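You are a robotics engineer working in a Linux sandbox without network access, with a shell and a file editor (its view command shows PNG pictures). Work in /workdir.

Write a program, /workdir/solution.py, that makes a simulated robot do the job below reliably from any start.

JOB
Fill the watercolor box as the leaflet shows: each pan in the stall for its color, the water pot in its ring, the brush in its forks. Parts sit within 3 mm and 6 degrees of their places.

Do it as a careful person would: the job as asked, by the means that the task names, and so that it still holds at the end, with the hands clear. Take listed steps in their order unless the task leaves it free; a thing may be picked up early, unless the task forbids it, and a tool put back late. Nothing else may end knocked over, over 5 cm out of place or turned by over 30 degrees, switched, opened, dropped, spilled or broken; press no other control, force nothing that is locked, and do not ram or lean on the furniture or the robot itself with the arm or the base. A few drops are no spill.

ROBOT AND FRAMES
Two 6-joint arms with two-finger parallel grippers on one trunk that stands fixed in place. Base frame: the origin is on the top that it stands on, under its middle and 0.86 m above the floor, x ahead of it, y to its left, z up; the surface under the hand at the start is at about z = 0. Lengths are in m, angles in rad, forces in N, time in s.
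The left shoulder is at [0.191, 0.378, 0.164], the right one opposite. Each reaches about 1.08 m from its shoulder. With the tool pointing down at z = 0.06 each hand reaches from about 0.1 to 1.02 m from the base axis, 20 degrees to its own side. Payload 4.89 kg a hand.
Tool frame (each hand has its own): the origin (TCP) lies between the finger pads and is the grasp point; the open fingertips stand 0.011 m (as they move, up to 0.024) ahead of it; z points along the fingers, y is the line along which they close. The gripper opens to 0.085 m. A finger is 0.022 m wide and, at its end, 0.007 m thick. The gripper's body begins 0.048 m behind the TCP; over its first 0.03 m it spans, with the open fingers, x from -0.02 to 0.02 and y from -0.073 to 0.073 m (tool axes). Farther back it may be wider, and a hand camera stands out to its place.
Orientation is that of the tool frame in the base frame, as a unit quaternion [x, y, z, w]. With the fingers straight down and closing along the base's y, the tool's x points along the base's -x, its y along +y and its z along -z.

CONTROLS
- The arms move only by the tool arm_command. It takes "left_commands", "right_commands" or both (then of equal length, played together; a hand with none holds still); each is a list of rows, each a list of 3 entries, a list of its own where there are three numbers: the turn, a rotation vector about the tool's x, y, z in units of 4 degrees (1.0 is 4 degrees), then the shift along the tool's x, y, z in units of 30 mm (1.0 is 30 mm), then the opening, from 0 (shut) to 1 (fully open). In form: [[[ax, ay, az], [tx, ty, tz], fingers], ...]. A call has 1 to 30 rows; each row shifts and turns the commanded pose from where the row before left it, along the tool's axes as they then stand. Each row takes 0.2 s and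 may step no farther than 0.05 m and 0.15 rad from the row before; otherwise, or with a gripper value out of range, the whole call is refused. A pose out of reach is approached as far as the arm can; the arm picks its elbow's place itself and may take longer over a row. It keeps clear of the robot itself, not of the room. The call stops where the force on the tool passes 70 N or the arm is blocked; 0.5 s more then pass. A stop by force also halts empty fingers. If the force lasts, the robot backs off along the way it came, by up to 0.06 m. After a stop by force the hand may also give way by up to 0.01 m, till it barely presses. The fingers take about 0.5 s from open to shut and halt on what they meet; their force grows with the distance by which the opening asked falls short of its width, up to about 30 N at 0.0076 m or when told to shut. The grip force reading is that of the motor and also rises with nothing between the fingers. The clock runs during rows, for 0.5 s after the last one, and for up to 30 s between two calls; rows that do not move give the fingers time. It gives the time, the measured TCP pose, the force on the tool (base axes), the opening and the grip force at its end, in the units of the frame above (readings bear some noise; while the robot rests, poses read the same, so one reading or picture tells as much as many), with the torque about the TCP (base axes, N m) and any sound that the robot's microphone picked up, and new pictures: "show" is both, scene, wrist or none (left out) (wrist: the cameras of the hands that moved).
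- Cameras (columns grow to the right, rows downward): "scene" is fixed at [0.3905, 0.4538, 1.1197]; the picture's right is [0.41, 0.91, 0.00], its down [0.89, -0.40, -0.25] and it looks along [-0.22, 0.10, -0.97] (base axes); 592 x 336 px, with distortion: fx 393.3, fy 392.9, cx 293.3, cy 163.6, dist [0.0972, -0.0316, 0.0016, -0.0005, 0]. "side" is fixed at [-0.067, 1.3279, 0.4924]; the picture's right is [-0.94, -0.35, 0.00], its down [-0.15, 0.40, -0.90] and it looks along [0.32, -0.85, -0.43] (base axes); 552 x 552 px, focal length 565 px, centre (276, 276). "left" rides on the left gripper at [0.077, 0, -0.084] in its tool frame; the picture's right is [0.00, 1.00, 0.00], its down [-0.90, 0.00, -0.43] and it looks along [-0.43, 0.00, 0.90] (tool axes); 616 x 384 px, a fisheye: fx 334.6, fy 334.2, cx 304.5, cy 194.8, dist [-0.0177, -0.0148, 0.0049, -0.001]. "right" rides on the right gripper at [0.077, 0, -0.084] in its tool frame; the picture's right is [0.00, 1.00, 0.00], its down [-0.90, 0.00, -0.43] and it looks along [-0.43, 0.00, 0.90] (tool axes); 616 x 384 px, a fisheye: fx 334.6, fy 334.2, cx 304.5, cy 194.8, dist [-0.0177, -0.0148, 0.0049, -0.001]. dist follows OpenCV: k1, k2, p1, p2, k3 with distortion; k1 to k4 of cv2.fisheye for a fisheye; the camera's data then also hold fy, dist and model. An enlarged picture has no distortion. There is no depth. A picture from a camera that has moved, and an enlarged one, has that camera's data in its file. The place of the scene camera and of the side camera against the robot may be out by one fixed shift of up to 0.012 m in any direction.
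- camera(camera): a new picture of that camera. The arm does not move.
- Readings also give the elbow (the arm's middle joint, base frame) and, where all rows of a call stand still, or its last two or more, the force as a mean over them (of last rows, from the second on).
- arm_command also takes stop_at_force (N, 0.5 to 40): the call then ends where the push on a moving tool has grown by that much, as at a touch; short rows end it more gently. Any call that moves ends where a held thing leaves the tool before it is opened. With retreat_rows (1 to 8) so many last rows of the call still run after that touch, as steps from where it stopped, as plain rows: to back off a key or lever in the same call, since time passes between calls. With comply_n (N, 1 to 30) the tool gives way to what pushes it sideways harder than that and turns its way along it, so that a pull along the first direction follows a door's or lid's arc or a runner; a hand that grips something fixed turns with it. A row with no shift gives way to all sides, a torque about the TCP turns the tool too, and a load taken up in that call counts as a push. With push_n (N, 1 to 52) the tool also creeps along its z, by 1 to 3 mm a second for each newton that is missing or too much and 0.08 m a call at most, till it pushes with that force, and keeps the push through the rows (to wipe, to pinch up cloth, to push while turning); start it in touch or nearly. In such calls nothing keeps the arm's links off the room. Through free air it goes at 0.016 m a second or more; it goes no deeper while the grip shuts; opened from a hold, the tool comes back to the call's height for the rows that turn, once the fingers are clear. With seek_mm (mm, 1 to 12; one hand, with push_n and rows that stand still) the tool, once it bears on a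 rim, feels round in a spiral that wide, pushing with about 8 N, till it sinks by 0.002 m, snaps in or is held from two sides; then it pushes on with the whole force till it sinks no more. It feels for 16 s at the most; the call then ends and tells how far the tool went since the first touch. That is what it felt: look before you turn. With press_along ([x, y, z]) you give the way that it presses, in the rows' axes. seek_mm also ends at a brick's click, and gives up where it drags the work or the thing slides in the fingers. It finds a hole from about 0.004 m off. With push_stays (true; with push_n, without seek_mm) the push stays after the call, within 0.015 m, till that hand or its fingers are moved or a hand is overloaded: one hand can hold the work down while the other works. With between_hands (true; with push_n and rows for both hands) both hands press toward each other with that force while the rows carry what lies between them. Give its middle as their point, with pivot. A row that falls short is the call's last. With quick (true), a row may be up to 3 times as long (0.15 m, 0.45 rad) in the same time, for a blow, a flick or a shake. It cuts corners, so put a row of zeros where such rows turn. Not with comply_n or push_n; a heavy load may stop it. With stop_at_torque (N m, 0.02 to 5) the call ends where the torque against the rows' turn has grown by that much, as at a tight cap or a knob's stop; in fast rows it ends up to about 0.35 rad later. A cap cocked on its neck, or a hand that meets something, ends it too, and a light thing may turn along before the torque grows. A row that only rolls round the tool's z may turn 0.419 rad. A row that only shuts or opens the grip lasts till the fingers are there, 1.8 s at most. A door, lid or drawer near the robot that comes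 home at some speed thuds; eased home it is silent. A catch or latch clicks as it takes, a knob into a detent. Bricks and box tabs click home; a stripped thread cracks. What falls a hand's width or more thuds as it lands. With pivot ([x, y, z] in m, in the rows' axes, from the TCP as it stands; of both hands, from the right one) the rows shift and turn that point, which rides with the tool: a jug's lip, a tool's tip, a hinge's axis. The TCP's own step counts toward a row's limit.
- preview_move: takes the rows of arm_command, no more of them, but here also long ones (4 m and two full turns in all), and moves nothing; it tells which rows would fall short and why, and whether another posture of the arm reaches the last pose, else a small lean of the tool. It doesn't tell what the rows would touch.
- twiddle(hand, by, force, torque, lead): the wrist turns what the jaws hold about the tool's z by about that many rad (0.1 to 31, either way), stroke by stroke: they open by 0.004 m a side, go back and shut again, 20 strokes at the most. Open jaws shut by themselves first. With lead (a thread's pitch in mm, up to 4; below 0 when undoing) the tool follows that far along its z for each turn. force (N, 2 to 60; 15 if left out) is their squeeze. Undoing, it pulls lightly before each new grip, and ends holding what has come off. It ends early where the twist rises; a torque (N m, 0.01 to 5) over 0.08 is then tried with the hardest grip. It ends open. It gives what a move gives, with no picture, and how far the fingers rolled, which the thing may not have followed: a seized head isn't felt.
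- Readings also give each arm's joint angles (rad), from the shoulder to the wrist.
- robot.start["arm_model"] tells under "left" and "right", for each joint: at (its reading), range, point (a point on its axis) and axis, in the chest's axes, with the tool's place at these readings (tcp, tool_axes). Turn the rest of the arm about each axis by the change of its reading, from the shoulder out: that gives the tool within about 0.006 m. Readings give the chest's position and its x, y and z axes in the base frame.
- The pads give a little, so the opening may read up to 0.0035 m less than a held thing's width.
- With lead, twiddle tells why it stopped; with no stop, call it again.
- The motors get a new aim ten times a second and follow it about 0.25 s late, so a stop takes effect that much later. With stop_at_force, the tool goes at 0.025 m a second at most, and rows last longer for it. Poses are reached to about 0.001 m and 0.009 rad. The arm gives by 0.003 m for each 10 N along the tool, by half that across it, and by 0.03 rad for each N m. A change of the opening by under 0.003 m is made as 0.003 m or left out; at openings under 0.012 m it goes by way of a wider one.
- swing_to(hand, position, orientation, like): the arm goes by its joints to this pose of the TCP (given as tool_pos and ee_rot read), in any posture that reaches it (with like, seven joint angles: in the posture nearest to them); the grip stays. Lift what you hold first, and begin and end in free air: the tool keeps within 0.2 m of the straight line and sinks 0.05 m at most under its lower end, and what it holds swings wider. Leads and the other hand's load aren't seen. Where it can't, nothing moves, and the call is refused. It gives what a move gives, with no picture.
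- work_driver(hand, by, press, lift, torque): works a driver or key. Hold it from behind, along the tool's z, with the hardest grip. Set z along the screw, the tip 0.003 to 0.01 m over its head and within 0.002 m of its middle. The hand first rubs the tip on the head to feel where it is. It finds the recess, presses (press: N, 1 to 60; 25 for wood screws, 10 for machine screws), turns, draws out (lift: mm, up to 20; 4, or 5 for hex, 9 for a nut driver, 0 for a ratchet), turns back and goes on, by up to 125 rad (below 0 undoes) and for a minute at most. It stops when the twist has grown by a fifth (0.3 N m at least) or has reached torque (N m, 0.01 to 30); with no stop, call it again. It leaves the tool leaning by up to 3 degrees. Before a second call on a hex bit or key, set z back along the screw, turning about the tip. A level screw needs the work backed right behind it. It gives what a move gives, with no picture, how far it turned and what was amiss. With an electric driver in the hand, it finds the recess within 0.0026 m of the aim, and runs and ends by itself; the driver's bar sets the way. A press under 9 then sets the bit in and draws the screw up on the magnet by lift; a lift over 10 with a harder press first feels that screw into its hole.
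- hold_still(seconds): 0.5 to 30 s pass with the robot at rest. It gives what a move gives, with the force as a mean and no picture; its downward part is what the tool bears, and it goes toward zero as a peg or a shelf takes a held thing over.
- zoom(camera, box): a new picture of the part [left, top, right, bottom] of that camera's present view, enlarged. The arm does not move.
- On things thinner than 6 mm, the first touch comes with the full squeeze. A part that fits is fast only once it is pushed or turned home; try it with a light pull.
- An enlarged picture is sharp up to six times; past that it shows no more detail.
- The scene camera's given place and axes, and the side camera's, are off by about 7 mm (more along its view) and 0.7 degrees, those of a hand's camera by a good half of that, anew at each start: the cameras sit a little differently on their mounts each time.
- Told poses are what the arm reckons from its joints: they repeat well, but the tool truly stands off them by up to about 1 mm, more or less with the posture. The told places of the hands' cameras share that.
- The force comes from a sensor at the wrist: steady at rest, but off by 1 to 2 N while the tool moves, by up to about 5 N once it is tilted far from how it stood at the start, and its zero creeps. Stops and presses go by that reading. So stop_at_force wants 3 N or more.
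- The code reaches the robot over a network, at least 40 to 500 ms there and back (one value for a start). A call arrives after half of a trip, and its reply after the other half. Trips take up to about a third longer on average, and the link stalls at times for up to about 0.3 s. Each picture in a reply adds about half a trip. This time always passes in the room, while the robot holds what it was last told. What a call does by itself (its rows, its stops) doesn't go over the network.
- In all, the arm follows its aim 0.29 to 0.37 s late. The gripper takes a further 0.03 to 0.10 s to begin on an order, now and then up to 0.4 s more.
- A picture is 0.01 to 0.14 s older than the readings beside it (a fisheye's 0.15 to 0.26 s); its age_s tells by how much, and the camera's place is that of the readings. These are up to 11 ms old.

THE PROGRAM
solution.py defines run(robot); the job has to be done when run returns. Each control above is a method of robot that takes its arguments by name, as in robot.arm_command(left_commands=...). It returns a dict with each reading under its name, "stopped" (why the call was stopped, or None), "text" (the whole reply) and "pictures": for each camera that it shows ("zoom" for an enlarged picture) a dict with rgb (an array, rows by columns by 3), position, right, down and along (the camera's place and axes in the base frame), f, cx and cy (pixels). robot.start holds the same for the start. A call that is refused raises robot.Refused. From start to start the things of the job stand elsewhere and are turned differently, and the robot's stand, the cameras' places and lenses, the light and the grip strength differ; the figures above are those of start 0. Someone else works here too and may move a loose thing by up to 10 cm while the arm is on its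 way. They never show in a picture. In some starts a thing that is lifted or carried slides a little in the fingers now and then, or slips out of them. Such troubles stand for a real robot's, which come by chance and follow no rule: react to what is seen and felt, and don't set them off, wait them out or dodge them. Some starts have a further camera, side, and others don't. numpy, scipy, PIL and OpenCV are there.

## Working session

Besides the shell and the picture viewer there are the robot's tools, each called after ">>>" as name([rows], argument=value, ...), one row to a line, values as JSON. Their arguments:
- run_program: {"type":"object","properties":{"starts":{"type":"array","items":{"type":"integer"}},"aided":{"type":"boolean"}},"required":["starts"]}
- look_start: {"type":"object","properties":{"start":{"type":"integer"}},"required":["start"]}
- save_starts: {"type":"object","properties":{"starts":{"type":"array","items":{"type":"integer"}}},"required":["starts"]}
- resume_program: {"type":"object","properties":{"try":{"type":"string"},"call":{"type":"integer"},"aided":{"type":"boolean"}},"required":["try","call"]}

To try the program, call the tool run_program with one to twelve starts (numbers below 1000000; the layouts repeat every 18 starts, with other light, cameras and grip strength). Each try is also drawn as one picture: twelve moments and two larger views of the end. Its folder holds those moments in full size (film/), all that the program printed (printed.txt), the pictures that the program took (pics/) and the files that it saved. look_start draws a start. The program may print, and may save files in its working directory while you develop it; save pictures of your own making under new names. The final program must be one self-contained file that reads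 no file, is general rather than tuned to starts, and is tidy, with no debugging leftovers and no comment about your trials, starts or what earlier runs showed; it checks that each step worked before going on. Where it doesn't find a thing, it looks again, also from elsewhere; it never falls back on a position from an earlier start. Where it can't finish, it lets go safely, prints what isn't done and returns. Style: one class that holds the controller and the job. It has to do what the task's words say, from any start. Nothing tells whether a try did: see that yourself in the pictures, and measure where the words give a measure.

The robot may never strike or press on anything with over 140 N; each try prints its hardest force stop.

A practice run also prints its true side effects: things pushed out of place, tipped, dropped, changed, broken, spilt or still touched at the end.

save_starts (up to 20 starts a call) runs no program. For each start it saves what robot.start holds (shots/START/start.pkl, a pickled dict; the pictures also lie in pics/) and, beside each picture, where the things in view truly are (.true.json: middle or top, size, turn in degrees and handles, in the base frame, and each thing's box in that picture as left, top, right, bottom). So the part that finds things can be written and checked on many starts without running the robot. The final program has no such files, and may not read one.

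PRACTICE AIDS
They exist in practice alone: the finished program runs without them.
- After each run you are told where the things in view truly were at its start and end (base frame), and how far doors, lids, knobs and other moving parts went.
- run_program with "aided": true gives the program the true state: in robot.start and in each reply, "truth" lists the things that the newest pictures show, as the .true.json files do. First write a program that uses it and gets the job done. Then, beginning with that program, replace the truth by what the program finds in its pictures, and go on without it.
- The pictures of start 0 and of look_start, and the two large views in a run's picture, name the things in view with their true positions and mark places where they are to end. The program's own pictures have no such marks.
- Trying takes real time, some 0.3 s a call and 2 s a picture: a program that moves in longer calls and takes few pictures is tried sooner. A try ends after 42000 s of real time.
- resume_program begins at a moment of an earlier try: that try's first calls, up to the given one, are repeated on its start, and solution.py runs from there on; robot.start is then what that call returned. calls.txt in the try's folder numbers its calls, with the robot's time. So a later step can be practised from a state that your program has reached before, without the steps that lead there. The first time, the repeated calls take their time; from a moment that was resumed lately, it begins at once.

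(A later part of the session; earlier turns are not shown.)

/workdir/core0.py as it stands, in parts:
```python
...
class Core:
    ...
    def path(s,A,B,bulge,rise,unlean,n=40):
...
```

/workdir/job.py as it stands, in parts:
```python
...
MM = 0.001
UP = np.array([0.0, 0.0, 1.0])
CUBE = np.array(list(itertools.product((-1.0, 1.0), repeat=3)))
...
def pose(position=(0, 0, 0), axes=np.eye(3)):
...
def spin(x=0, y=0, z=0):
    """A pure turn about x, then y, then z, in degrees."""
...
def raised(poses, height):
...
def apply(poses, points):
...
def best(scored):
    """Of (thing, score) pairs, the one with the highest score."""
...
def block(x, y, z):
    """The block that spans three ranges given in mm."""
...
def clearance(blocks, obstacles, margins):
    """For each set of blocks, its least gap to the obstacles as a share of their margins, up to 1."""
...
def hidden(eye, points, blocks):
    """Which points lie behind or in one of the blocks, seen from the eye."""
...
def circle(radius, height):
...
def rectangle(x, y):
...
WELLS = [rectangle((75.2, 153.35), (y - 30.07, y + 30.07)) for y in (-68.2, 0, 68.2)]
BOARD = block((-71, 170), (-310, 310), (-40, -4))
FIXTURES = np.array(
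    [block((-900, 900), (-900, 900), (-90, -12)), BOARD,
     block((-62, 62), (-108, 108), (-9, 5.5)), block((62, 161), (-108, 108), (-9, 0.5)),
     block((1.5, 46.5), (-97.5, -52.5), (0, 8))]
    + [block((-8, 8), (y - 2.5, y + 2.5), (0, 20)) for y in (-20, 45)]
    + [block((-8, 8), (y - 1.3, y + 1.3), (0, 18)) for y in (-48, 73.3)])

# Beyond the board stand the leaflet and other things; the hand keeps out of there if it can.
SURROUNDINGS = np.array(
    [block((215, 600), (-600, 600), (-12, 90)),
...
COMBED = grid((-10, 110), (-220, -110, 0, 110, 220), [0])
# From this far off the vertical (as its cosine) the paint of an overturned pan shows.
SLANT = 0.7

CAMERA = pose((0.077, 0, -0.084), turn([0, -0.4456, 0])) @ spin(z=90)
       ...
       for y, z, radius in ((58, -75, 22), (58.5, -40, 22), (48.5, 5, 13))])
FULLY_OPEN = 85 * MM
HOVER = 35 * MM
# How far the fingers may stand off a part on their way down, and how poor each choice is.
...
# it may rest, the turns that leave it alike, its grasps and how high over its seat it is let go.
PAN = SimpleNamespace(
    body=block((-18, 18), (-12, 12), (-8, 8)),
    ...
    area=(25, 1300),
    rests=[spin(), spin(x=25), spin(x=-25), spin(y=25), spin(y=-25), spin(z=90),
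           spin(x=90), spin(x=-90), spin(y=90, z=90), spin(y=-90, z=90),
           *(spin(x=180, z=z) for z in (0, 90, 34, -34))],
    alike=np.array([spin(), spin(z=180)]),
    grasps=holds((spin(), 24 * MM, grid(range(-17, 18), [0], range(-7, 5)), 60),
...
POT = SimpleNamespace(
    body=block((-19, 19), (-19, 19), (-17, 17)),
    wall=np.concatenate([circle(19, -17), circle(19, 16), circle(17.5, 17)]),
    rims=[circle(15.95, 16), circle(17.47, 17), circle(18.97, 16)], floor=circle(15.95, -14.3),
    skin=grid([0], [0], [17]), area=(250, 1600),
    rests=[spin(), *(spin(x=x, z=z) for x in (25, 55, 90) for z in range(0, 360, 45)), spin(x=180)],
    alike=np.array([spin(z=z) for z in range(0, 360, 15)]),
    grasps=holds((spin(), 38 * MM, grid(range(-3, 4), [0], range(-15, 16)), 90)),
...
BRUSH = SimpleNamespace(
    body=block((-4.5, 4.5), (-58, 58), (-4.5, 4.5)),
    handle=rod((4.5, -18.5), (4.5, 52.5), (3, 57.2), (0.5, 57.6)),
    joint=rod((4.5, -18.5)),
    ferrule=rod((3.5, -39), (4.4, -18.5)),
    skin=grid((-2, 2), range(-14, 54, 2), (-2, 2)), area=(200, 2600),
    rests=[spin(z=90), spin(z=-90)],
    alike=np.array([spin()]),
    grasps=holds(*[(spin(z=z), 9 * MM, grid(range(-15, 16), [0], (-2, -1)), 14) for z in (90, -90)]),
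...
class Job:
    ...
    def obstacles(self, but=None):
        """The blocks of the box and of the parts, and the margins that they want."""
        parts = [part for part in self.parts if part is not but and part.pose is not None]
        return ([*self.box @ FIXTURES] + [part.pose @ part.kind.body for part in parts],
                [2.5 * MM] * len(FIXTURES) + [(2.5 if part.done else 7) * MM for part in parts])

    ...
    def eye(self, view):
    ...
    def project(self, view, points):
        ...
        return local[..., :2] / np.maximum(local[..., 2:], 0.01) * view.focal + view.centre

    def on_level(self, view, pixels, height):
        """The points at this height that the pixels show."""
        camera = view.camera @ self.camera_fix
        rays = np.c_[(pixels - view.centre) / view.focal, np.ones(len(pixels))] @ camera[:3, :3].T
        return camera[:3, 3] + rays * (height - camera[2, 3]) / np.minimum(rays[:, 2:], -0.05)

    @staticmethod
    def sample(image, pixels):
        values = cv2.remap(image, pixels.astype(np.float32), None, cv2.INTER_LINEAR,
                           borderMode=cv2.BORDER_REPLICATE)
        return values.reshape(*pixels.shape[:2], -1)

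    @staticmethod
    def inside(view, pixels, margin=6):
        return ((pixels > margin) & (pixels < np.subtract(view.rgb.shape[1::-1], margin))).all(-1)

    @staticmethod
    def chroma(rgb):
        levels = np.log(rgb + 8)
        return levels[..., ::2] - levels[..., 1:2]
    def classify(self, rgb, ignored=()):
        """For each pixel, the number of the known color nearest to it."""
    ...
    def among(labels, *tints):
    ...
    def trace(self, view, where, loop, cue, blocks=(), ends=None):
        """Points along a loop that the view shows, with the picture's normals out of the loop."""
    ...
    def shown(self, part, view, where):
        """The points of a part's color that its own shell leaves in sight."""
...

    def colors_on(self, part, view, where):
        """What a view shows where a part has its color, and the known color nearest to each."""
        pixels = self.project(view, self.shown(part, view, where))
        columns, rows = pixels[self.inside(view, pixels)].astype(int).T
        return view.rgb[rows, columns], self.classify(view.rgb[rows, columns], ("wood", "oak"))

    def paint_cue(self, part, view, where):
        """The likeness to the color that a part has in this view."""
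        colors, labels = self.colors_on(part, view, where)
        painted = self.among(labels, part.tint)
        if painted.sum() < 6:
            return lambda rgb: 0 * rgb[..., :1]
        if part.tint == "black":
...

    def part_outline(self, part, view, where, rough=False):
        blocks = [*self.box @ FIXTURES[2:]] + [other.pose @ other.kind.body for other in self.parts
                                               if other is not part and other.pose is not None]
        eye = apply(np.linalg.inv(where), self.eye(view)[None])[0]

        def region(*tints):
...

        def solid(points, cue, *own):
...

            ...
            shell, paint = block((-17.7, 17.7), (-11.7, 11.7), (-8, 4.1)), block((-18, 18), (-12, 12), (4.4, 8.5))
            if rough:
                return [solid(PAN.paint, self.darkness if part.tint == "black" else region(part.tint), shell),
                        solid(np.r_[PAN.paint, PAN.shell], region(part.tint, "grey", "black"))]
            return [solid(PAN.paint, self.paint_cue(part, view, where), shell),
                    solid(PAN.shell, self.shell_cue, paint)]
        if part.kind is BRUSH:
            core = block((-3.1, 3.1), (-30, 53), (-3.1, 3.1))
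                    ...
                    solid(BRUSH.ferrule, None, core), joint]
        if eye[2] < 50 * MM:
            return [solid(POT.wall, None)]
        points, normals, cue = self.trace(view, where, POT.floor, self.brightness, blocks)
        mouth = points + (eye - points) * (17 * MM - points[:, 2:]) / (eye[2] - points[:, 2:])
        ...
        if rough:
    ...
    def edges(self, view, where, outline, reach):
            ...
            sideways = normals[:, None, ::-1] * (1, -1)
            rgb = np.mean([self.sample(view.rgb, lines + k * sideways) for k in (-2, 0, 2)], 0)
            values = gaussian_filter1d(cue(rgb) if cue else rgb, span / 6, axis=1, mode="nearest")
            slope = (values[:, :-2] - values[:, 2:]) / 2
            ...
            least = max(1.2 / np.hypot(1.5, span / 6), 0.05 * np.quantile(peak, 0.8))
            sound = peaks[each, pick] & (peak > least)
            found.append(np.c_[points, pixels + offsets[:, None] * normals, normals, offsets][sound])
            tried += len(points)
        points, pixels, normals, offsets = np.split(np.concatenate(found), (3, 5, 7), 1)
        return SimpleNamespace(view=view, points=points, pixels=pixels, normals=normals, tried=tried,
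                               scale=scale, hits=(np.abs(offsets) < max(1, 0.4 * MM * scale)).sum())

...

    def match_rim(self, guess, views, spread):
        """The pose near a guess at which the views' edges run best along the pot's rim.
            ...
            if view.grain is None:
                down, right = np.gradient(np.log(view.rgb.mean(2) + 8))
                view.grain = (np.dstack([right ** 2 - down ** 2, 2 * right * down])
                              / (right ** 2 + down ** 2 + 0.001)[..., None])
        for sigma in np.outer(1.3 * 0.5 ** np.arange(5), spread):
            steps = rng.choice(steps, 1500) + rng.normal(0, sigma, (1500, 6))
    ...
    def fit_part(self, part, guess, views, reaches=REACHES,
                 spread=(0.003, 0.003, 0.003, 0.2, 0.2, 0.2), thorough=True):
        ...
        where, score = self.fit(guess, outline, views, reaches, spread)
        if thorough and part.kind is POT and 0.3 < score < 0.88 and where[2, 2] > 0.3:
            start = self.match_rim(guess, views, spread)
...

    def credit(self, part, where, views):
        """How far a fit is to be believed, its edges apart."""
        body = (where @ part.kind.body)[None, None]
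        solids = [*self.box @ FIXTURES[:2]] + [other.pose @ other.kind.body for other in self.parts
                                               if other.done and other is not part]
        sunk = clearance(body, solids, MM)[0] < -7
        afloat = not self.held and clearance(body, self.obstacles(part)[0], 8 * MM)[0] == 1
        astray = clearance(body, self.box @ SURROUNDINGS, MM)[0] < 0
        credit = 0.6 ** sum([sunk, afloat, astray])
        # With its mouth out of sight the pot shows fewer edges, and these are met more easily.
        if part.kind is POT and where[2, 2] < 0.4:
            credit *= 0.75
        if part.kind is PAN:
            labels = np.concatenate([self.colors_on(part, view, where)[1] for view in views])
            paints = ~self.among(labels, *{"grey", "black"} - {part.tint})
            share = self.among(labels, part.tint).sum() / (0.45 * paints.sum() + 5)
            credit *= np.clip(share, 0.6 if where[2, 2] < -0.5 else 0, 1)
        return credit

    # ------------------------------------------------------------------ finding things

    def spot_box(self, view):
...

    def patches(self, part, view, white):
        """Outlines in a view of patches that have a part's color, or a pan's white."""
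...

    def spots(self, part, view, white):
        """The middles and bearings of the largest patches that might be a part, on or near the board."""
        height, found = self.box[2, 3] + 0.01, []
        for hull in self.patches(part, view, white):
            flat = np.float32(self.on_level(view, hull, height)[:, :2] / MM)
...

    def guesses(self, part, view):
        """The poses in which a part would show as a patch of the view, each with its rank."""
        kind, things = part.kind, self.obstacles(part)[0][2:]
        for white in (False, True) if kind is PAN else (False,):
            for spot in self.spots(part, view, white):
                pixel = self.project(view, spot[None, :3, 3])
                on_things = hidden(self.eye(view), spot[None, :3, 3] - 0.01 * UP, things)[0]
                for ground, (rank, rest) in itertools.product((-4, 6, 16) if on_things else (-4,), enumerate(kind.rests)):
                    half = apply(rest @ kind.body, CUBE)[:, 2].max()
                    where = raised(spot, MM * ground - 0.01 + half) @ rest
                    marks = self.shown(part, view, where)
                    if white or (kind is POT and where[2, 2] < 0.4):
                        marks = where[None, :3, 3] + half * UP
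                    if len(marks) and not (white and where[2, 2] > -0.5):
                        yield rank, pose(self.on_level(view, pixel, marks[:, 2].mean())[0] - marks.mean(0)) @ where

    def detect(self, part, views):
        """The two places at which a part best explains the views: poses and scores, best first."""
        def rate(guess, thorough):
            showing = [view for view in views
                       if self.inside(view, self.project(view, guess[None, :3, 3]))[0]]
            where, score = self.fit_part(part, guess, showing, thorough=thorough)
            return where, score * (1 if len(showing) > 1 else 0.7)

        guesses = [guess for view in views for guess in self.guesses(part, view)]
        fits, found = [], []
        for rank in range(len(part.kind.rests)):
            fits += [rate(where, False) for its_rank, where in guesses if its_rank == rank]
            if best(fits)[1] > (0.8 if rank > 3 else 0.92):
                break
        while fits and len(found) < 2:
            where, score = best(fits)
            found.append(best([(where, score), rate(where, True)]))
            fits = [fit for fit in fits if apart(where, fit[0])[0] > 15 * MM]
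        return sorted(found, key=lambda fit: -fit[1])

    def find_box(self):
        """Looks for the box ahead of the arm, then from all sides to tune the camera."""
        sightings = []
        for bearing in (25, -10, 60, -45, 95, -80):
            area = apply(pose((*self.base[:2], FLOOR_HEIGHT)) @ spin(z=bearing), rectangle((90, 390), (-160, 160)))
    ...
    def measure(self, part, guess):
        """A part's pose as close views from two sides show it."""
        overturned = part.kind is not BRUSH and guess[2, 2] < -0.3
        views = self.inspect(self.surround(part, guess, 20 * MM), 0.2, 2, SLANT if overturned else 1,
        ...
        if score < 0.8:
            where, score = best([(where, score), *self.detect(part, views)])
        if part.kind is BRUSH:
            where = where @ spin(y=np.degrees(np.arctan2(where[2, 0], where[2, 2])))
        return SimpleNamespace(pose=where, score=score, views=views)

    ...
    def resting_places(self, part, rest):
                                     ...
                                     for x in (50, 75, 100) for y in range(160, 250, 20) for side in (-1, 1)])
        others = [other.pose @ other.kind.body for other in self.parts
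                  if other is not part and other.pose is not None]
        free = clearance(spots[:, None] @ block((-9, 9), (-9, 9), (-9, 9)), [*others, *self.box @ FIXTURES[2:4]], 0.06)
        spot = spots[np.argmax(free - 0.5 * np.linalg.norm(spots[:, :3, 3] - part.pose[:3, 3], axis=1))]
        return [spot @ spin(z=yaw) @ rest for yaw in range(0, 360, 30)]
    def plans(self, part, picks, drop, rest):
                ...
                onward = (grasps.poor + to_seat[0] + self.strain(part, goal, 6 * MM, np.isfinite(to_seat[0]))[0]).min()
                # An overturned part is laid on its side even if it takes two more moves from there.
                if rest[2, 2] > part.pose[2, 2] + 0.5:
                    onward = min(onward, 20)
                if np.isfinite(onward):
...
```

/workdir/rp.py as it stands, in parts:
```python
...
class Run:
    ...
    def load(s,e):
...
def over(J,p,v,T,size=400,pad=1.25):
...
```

View /workdir/viz/a.png

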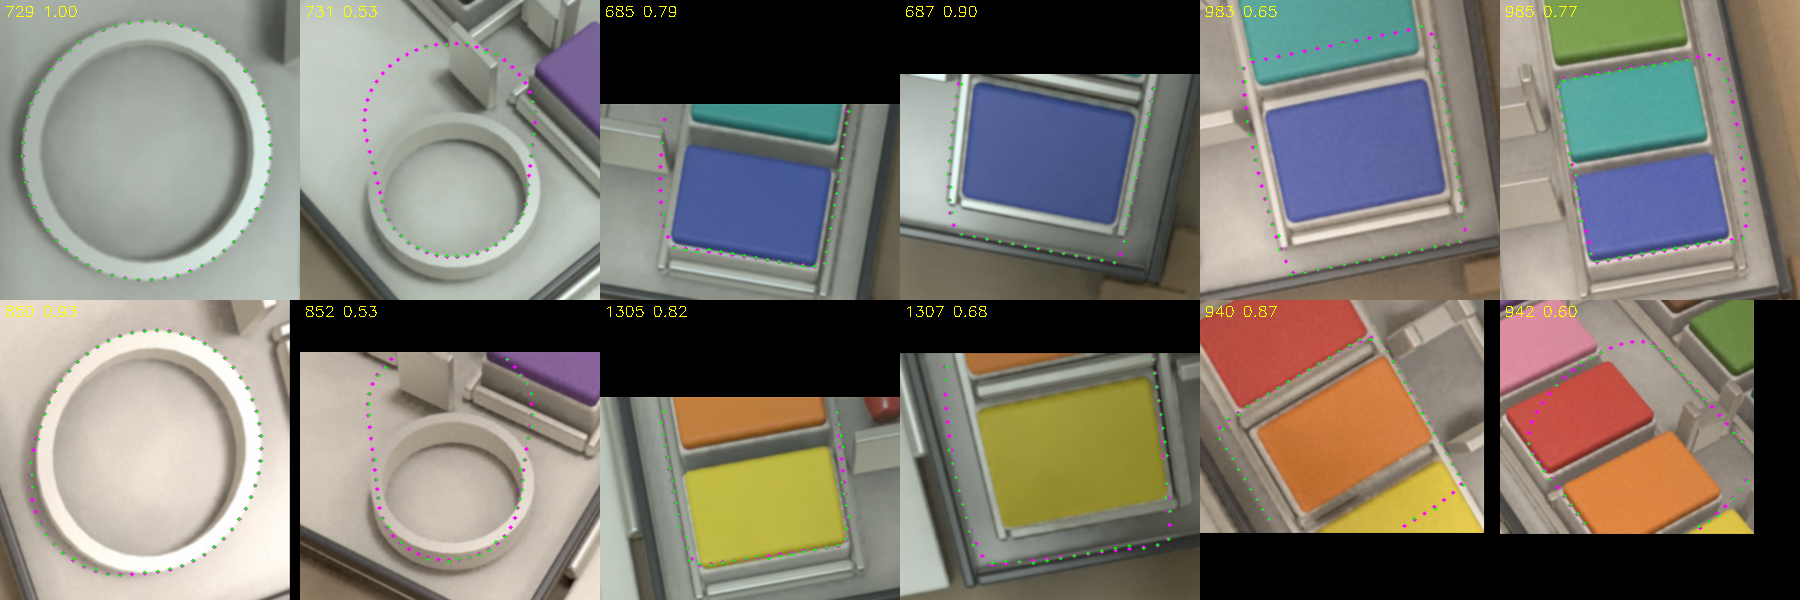

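```bash
cd /workdir && cp job.py job_v5.py && python - <<'EOF'
s=open('job.py').read()
def rep(a,b,n=1):
    global s
    assert s.count(a)==n,(s.count(a),a)
    s=s.replace(a,b)
def between(a,b,new):
    global s
    i=s.index(a); j=s.index(b,i); s=s[:i]+new+s[j:]
between('BOARD = block(','# Beyond the board','''BOARD = block((-71, 170), (-310, 310), (-40, -4))
# The table, the board and the floor of the tray and the lid; then what stands on the tray.
GROUNDS = np.array([block((-900, 900), (-900, 900), (-90, -12)), BOARD,
                    block((-62, 161), (-108, 108), (-9, 0.5))])
FIXTURES = np.array(
    [block((-62, 62), (-108, 108), (-9, 5.5)), block((1.5, 46.5), (-97.5, -52.5), (0, 8))]
    + [block((-8, 8), (y - 2.5, y + 2.5), (0, 20)) for y in (-20, 45)]
    + [block((-8, 8), (y - 1.3, y + 1.3), (0, 18)) for y in (-48, 73.3)])

''')
rep('''        return ([*self.box @ FIXTURES] + [part.pose @ part.kind.body for part in parts],
                [2.5 * MM] * len(FIXTURES) + [(2.5 if part.done else 7) * MM for part in parts])''',
'''        fixed = [*self.box @ GROUNDS, *self.box @ FIXTURES]
        return (fixed + [part.pose @ part.kind.body for part in parts],
                [2.5 * MM] * len(fixed) + [(2.5 if part.done else 7) * MM for part in parts])''')
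rep('''        blocks = [*self.box @ FIXTURES[2:]] + [other.pose @ other.kind.body for other in self.parts
                                               if other is not part and other.pose is not None]
''','''        blocks = self.obstacles(part)[0][len(GROUNDS):]
''')
rep('''        others = [other.pose @ other.kind.body for other in self.parts
                  if other is not part and other.pose is not None]
        free = clearance(spots[:, None] @ block((-9, 9), (-9, 9), (-9, 9)), [*others, *self.box @ FIXTURES[2:4]], 0.06)
''','''        free = clearance(spots[:, None] @ block(*[(-9, 9)] * 3), self.obstacles(part)[0][2:], 0.06)
''')
rep('''    rests=[spin(), spin(x=25), spin(x=-25), spin(y=25), spin(y=-25), spin(z=90),
           spin(x=90), spin(x=-90), spin(y=90, z=90), spin(y=-90, z=90),
           *(spin(x=180, z=z) for z in (0, 90, 34, -34))],
''','''    rests=[spin(), spin(x=25), spin(x=-25), spin(y=25), spin(y=-25), spin(z=90),
           spin(x=90), spin(x=-90), spin(y=90, z=90), spin(y=-90, z=90), spin(x=135), spin(x=-135)],
    shapes=[(spin(x=180), UNDERSIDE)],
''')
rep('''PAN = SimpleNamespace(''','''UNDERSIDE = rectangle((-17.7, 17.7), (-11.7, 11.7)) - 7.7 * MM * UP
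PAN = SimpleNamespace(''')
rep('''    rests=[spin(), *(spin(x=x, z=z) for x in (25, 55, 90) for z in range(0, 360, 45)), spin(x=180)],
''','''    rests=[spin(), *(spin(x=x, z=z) for x in (90, 25, 55) for z in range(0, 360, 45)), spin(x=180)],
    shapes=[(spin(), circle(18, 17)), (spin(x=180), circle(19, -17)),
            *((spin(x=x), rectangle((-19, 19), (-17, 17))[:, [0, 2, 1]]) for x in (90, -90))],
''')
rep('''    rests=[spin(z=90), spin(z=-90)],
''','''    rests=[spin(z=90), spin(z=-90)], shapes=[],
''')
rep('''            if rough:
                return [solid(PAN.paint, self.darkness if part.tint == "black" else region(part.tint), shell),
                        solid(np.r_[PAN.paint, PAN.shell], region(part.tint, "grey", "black"))]
            return [solid(PAN.paint, self.paint_cue(part, view, where), shell),
                    solid(PAN.shell, self.shell_cue, paint)]
''','''            underside = [self.trace(view, where, UNDERSIDE, None, blocks)] if eye[2] < -50 * MM else []
            if where[2, 2] < OVERTURNED:
                return underside + [solid(PAN.shell, self.shell_cue, paint)]
            if rough:
                return [solid(PAN.paint, self.darkness if part.tint == "black" else region(part.tint), shell),
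                        solid(np.r_[PAN.paint, PAN.shell], region(part.tint, "grey", "black"))]
            return underside + [solid(PAN.paint, self.paint_cue(part, view, where), shell),
                                solid(PAN.shell, self.shell_cue, paint)]
''')
rep('''        if eye[2] < 50 * MM:
            return [solid(POT.wall, None)]
''','''        if eye[2] < 50 * MM:
            return [solid(POT.wall, None)] + [solid(circle(19, -17), None)] * int(eye[2] < -50 * MM)
''')
rep('''# From this far off the vertical (as its cosine) the paint of an overturned pan shows.
SLANT = 0.7
''','''# Cosines of angles to the vertical: of a slanting view, and from which a part counts as overturned.
SLANT = 0.75
OVERTURNED = -0.6
''')
rep('''            rgb = np.mean([self.sample(view.rgb, lines + k * sideways) for k in (-2, 0, 2)], 0)
''','''            bands = np.array([self.sample(view.rgb, lines + k * sideways) for k in (-2, 0, 2)])
            rgb = bands.mean(0)
''')
rep('''            sound = peaks[each, pick] & (peak > least)
''','''            sound = peaks[each, pick] & (peak > least)
            if cue is None:
                along = np.linalg.norm((bands[2] - bands[0])[each, pick + 2], axis=1)
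                sound &= along < 0.6 * np.linalg.norm(rgb[each, pick + 4] - rgb[each, pick], axis=1)
''')
between('    def credit(self, part, where, views):','    # ------------------------------------------------------------------ finding things','''    def credit(self, part, where, views):
        """How far a fit is to be believed, its edges apart: by where it lies and by its color."""
        body = (where @ part.kind.body)[None, None]
        solids = [*self.box @ GROUNDS] + [other.pose @ other.kind.body for other in self.parts
                                          if other is not part and other.pose is not None
                                          and other.kind is not POT and other.score > 0.6]
        sunk = clearance(body, solids, MM)[0] < -5
        afloat = not self.held and clearance(body, self.obstacles(part)[0], 8 * MM)[0] == 1
        share = 1
        if part.kind is POT or (part.kind is PAN and where[2, 2] < OVERTURNED):
            core = apply(where @ part.kind.body, 0.5 * CUBE if part.kind is POT else CUBE * (0.6, 0.6, 0) - UP)
            labels = self.classify(np.concatenate([self.colors_at(view, core) for view in views]))
            plain = ("grey", "black", "wood", "oak", "brown") if part.kind is POT else ("grey",)
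            share = self.among(labels, *plain).sum() / (0.7 * len(labels) + 1)
        elif part.kind is PAN:
            labels = np.concatenate([self.colors_on(part, view, where)[1] for view in views])
            paints = ~self.among(labels, *{"grey", "black"} - {part.tint})
            share = self.among(labels, part.tint).sum() / (0.45 * paints.sum() + 5)
        return 0.6 ** sum([sunk, afloat]) * min(share, 1)

''')
between('    def colors_on(self, part, view, where):','    def paint_cue(','''    def colors_at(self, view, points):
        pixels = self.project(view, points)
        columns, rows = pixels[self.inside(view, pixels)].astype(int).T
        return view.rgb[rows, columns]

    def colors_on(self, part, view, where):
        """What a view shows where a part has its color, and the known color nearest to each."""
        colors = self.colors_at(view, self.shown(part, view, where))
        return colors, self.classify(colors, ("wood", "oak"))

''')
between('    def patches(self, part, view, white):','    def spots(','''    def patches(self, part, view):
        """Outlines in a view of patches that have a part's color."""
        if view.labels is None:
            view.labels = self.classify(view.rgb)
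        masks, least = [self.among(view.labels, part.tint)], 1.2 * MM
        if part.kind is POT:
            masks, least = [self.among(view.labels, "grey", "black")], 12 * MM
        elif part.tint == "black":
            masks.append(masks[0] & (view.rgb.mean(2) < 0.3 * self.white))
        size = int(least * view.focal / self.eye(view)[2]) | 1
        disc = cv2.getStructuringElement(cv2.MORPH_ELLIPSE, (size, size))
        for mask in masks:
            opened = cv2.morphologyEx(mask.astype(np.uint8), cv2.MORPH_OPEN, disc)
            for outline in cv2.findContours(opened, cv2.RETR_LIST, cv2.CHAIN_APPROX_SIMPLE)[0]:
                yield cv2.convexHull(outline)[:, 0]

''')
rep('def spots(self, part, view, white):','def spots(self, part, view):')
rep('self.patches(part, view, white):','self.patches(part, view):')
between('    def guesses(self, part, view):','    def detect(','''    def guesses(self, part, view):
        """The poses in which a part would show as a patch of the view, each with its rank."""
        kind, things = part.kind, self.obstacles(part)[0][2:]
        for spot in self.spots(part, view):
            pixel = self.project(view, spot[None, :3, 3])
            on_things = hidden(self.eye(view), spot[None, :3, 3] - 0.01 * UP, things)[0]
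            for ground, (rank, rest) in itertools.product((-4, 6, 16) if on_things else (-4,), enumerate(kind.rests)):
                half = apply(rest @ kind.body, CUBE)[:, 2].max()
                where = raised(spot, MM * ground - 0.01 + half) @ rest
                marks = self.shown(part, view, where)
                if kind is POT and where[2, 2] < 0.4:
                    marks = where[None, :3, 3] + half * UP
                if len(marks):
                    yield rank, pose(self.on_level(view, pixel, marks[:, 2].mean())[0] - marks.mean(0)) @ where

    def level_grain(self, views, cells):
        """On a level grid: the run of the views' edges, and how much each cell isn't plain."""
        maps = 0
        for view in views:
            pixels = self.project(view, cells)
            blur = 0.5 * CELL * view.focal / self.eye(view)[2]
            rgb = self.sample(cv2.GaussianBlur(view.rgb, (0, 0), blur), pixels)
            grain = self.grain(*np.gradient(np.log(rgb[..., 2] + 8)))
            colored = np.linalg.norm(self.chroma(rgb) - self.cast, axis=2) > 0.4
            marred = np.linalg.norm(grain, axis=2) + colored
            maps += np.dstack([grain, marred]) * self.inside(view, pixels)[..., None]
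        return np.float32(maps)

    def shape_guesses(self, part, views):
        """Poses at which a part that shows no color would best follow the views' edges."""
        middle = self.on_level(views[0], np.divide([views[0].rgb.shape[1::-1]], 2), 0)[0]
        cells = middle + CELL * np.dstack([*np.mgrid[-160:160, -160:160], np.zeros((320, 320))])
        for rest, loop in part.kind.shapes:
            half, top = apply(rest @ part.kind.body, CUBE)[:, 2].max(), apply(rest, loop)[0, 2]
            heights = self.box[2, 3] + half + MM * np.array([-12, -4, 1, 8, 16])
            maps = [self.level_grain(views, cells + (height + top) * UP) for height in heights]
            turns = [spin(z=yaw) @ rest for yaw in range(0, 180, 6 if len(loop) == 4 else 180)]
            matches = np.array([[cv2.matchTemplate(level, pattern, cv2.TM_CCORR) for level in maps]
                                for pattern in (self.pattern(apply(way, loop)) for way in turns)])
            for _ in range(3):
                way, level, row, column = np.unravel_index(matches.argmax(), matches.shape)
                yield pose(cells[row + 22, column + 22] + heights[level] * UP) @ turns[way]
                matches[..., max(row - 12, 0):row + 12, max(column - 12, 0):column + 12] = -np.inf

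    def pattern(self, loop):
        """What level_grain shows of a plain, convex shape with this outline."""
        filled = np.zeros((45, 45), np.uint8)
        corners = np.int32(16 * (loop[:, 1::-1] / CELL + 22))
        cv2.fillConvexPoly(filled, corners, 255, cv2.LINE_AA, 4)
        edges = self.grain(*np.gradient(cv2.GaussianBlur(filled / 255, (0, 0), 0.7)), 0.05)
        within = cv2.erode(filled, np.ones((7, 7))) / 255
        return np.float32(np.dstack([edges / np.linalg.norm(edges, axis=2).sum(), -0.5 * within / within.sum()]))

''')
rep('''        guesses = [guess for view in views for guess in self.guesses(part, view)]
        fits, found = [], []
        for rank in range(len(part.kind.rests)):
            fits += [rate(where, False) for its_rank, where in guesses if its_rank == rank]
''','''        guesses = [guess for view in views for guess in self.guesses(part, view)]
        fits, found = [], []
        for rank in range(len(part.kind.rests)):
            fits += [rate(where, False) for its_rank, where in guesses if its_rank == rank]
            if rank == 1 and len(views) > 1 and best(fits)[1] < 0.8:
                fits += [rate(where, False) for where in self.shape_guesses(part, views)]
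''')
rep('''                down, right = np.gradient(np.log(view.rgb.mean(2) + 8))
                view.grain = (np.dstack([right ** 2 - down ** 2, 2 * right * down])
                              / (right ** 2 + down ** 2 + 0.001)[..., None])
''','''                view.grain = self.grain(*np.gradient(np.log(view.rgb.mean(2) + 8))[::-1])
''')
rep('''    def match_rim(self''','''    @staticmethod
    def grain(x, y, faint=0.001):
        """The direction of these slopes, whatever their sign, fading where they are faint."""
        return np.dstack([x * x - y * y, 2 * x * y]) / (x * x + y * y + faint)[..., None]

    def match_rim(self''')
rep('FULLY_OPEN = 85 * MM\n','CELL = 1.25 * MM\nFULLY_OPEN = 85 * MM\n')
rep('guess[2, 2] < -0.3','guess[2, 2] < 0.3')
rep('''                # An overturned part is laid on its side even if it takes two more moves from there.
                if rest[2, 2] > part.pose[2, 2] + 0.5:
''','''                # A toppled part is moved to a free spot even if it takes two more moves from there.
                if part.pose[2, 2] < 0.7:
''')
open('job.py','w').write(s)
EOF
cat > d1.py <<'EOF'
"d1.py run:start/n/part ... detect on logged views"
from rp import *
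import sys,os,time
from multiprocessing import Pool
def work(a):
    s,n,name=a.split('/'); R=Run('%s_start%s'%tuple(s.split(':')))
    e=next(e for e in R.log if e['n']>=int(n) and len(e['views'])>1); J,_,vs,e=R.load(e); p=next(p for p in J.parts if p.name.startswith(name)); p.pose=None; p.done=False
    for q in J.parts: q.score=.9
    t=time.time(); F=J.detect(p,vs)
    if not F: return a+' none',[]
    T,sc=F[0]
    return '%s %s %.2f credit %.2f %s up %.2f second %.2f %.0fs'%(a,[v.n for v in vs],sc,J.credit(p,T,vs),(T[:3,3]*1000).round(),T[2,2],F[-1][1],time.time()-t),[over(J,p,v,T,225,1.3) for v in vs[:2]]
if __name__=='__main__':
    O=Pool(2).map(work,sys.argv[1:],1); ims=sum([o[1] for o in O],[])
    for o in O: print(o[0])
    while len(ims)%8: ims.append(ims[0]*0)
    cv2.imwrite('viz/a.png',np.vstack([np.hstack(ims[i:i+8]) for i in range(0,len(ims),8)])[...,::-1])
EOF
export OMP_NUM_THREADS=1 OPENBLAS_NUM_THREADS=1; timeout 570 python d1.py 019:212/156/red 019:212/160/red 016:133/623/purple 016:134/633/purple 019:212/1286/black 019:212/1298/black 019:212/1351/black 019:212/172/red 019:217/382/water 019:217/386/water 019:217/398/water 019:217/731/water 019:217/687/water 019:214/649/water 019:214/852/water 019:213/368/water
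```

```text
019:212/156/red [154, 156] 0.92 credit 1.00 [333. 482.  19.] up -1.00 second 0.00 5s
019:212/160/red [158, 160] 0.90 credit 1.00 [333. 483.  20.] up -1.00 second 0.73 7s
016:133/623/purple [621, 623] 0.68 credit 1.00 [326. 606.  19.] up -1.00 second 0.41 8s
016:134/633/purple [631, 633] 0.82 credit 1.00 [264. 573.  18.] up -0.99 second 0.34 6s
019:212/1286/black [1284, 1286] 0.83 credit 1.00 [331. 485.  21.] up -1.00 second 0.76 6s
019:212/1298/black [1296, 1298] 0.80 credit 1.00 [332. 484.  21.] up -1.00 second 0.77 9s
019:212/1351/black [1349, 1351] 0.97 credit 1.00 [333. 484.  20.] up -1.00 second 0.95 6s
019:212/172/red [170, 172] 0.51 credit 1.00 [361. 325.  27.] up 0.18 second 0.39 11s
019:217/382/water [380, 382] 0.24 credit 1.00 [193. 874.  24.] up -0.99 second 0.22 13s
019:217/386/water [384, 386] 0.67 credit 1.00 [194. 880.  24.] up -0.08 second 0.35 16s
019:217/398/water [396, 398] 0.52 credit 1.00 [197. 883.  20.] up 0.02 second 0.26 14s
019:217/731/water [729, 731] 0.27 credit 0.60 [258. 442.  12.] up -1.00 second 0.18 9s
019:217/687/water [685, 687] 0.15 credit 0.60 [179. 658.  23.] up -0.10 second 0.04 8s
019:214/649/water [647, 649] 0.44 credit 1.00 [219. 451.  39.] up 0.05 second 0.23 11s
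019:214/852/water [850, 852] 0.36 credit 1.00 [265. 441.  39.] up 0.17 second 0.34 18s
019:213/368/water [366, 368] 0.81 credit 1.00 [319. 524.  27.] up -1.00 second 0.23 11s
```

View /workdir/viz/a.png

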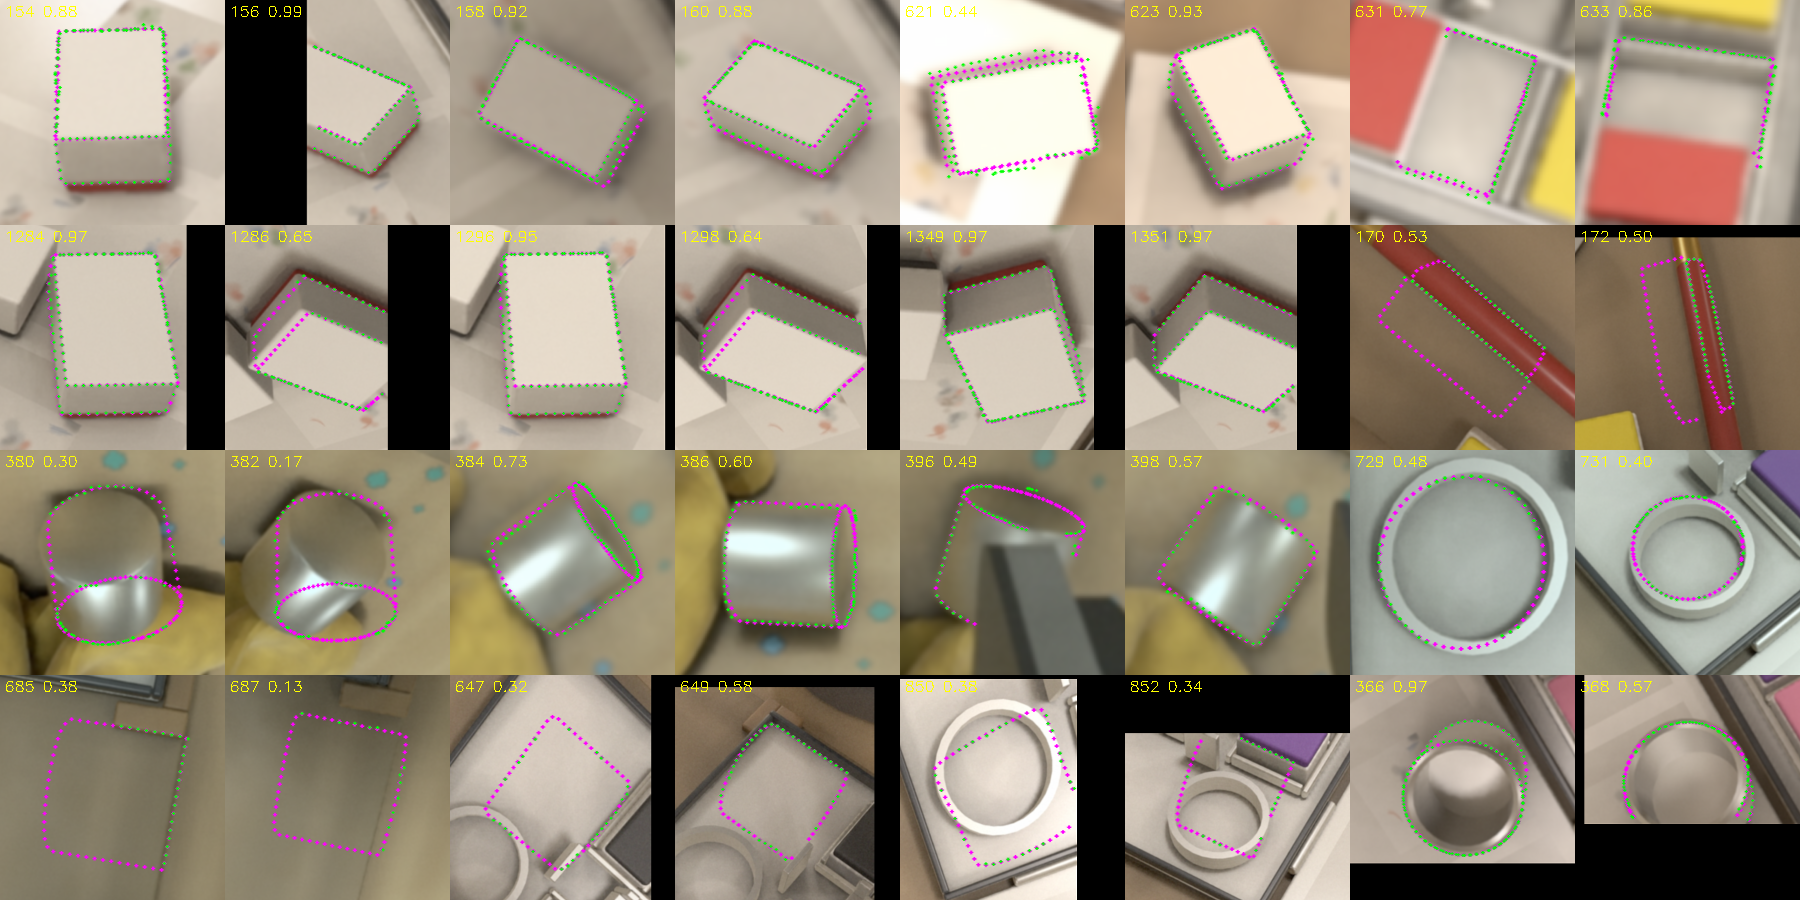

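```bash
cd /workdir && python - <<'EOF'
s=open('job.py').read()
def rep(a,b,n=1):
    global s
    assert s.count(a)==n,(s.count(a),a)
    s=s.replace(a,b)
def between(a,b,new):
    global s
    i=s.index(a); j=s.index(b,i); s=s[:i]+new+s[j:]
between('        share = 1\n        if part.kind is POT or','    # ------------------------------------------------------------------ finding things','''        return 0.6 ** sum([sunk, afloat]) * min(1, *self.color_shares(part, where, views))

    def color_shares(self, part, where, views):
        """How well a part's paint and its bare body show as they should, 1 being well enough."""
        def plain(core, *tints):
            points = apply(where @ core, 0.6 * CUBE)
            labels = self.classify(np.concatenate([self.colors_at(view, points) for view in views]))
            return self.among(labels, *tints).sum() / (0.65 * len(labels) + 1)

        if part.kind is BRUSH:
            return [1]
        if part.kind is POT:
            # With its mouth out of sight the pot shows fewer edges, and these are met more easily.
            open_end = max((self.eye(view) - where[:3, 3]) @ where[:3, 2] for view in views) > 50 * MM
            return [plain(POT.body, "grey", "black", "wood", "oak", "brown"), 1 if open_end else 0.8]
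        if where[2, 2] < OVERTURNED:
            return [plain(PAN.cup, "grey")]
        labels = np.concatenate([self.colors_on(part, view, where)[1] for view in views])
        paints = ~self.among(labels, *{"grey", "black"} - {part.tint})
        return [self.among(labels, part.tint).sum() / (0.45 * paints.sum() + 5),
                plain(PAN.cup, "grey", "black", part.tint) if where[2, 2] < 0.6 else 1]

''')
rep('''            where, score = best([(where, score), *self.detect(part, views)])
''','''            where, score = best([(where, score), *self.detect(part, views)])
        if part.kind is POT and where[2, 2] < 0.3:
            where, score = best([(where, score), self.fit_part(part, where @ spin(x=180), views)])
''')
rep('''        if thorough and part.kind is POT and 0.3 < score < 0.88 and where[2, 2] > 0.3:''','''        if thorough and part.kind is POT and 0.25 < score < 0.85 and where[2, 2] > 0.3:''')
open('job.py','w').write(s)
EOF
cat > e5.py <<'EOF'
"phantom rates: look for an absent part in close views of the box"
from rp import *
import os,time
from multiprocessing import Pool
def work(name):
    R=Run(name); out=[]; rng=np.random.default_rng(1)
    E=[e for e in R.log if e['tag']=='measure' and len(e['views'])==2 and e['res'][1]>.8 and abs(e['res'][0][1,3]-.53)<.1 and 'pan' in e['part']]
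    for i in rng.choice(len(E),4,replace=False):
        e=E[i]; J,p,vs,e=R.load(e); p.pose=e['res'][0]; p.done=True
        for q in J.parts: q.score=.9
        for q in [J.parts[9]] if p is not J.parts[9] else []:
            q.pose=None; T,s=best(J.detect(q,vs)); out.append((round(s,2),name[-3:],e['n'],q.name,None if T is None else ((T[:3,3]*1000).round(),T[2,2].round(2))))
    q=J.parts[10]; q.pose=None; T,s=best(J.detect(q,vs)); out.append((round(s,2),name[-3:],e['n'],q.name,None if T is None else ((T[:3,3]*1000).round(),T[2,2].round(2))))
    return out
if __name__=='__main__':
    O=sum(Pool(2).map(work,[os.path.basename(d) for d in sorted(glob.glob('runs/017_*'))],1),[]); O.sort(key=lambda o:-o[0])
    print(len(O),[o[0] for o in O]); [print(*o) for o in O[:8]]
EOF
export OMP_NUM_THREADS=1 OPENBLAS_NUM_THREADS=1; time timeout 570 python e5.py
```

```text
49 [np.float64(0.95), np.float64(0.49), np.float64(0.4), np.float64(0.39), np.float64(0.39), np.float64(0.37), np.float64(0.37), np.float64(0.36), np.float64(0.35), np.float64(0.34), np.float64(0.3), np.float64(0.28), np.float64(0.28), np.float64(0.27), np.float64(0.27), np.float64(0.27), np.float64(0.26), np.float64(0.26), np.float64(0.25), np.float64(0.25), np.float64(0.25), np.float64(0.24), np.float64(0.24), np.float64(0.23), np.float64(0.23), np.float64(0.23), np.float64(0.23), np.float64(0.22), np.float64(0.21), np.float64(0.21), np.float64(0.2), np.float64(0.19), np.float64(0.19), np.float64(0.18), np.float64(0.17), np.float64(0.13), np.float64(0.05), np.float64(0.0), np.float64(0.0), np.float64(0.0), np.float64(0.0), np.float64(0.0), np.float64(0.0), np.float64(0.0), np.float64(0.0), np.float64(0.0), np.float64(0.0), np.float64(0.0), np.float64(0.0)]
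0.95 205 364 blue pan (array([258., 643.,  21.]), np.float64(-0.97))
0.49 204 111 blue pan (array([265., 601.,  20.]), np.float64(-1.0))
0.4 204 132 blue pan (array([309., 608.,   8.]), np.float64(-0.97))
0.39 208 132 blue pan (array([309., 610.,   9.]), np.float64(-0.95))
0.39 209 146 blue pan (array([309., 608.,   9.]), np.float64(-0.94))
0.37 201 126 blue pan (array([310., 539.,  18.]), np.float64(-0.99))
0.37 205 343 water pot (array([260., 596.,  50.]), np.float64(-0.03))
0.36 201 148 blue pan (array([312., 609.,   8.]), np.float64(-0.97))
real	2m35.916s
user	4m53.902s
sys	0m4.447s
```

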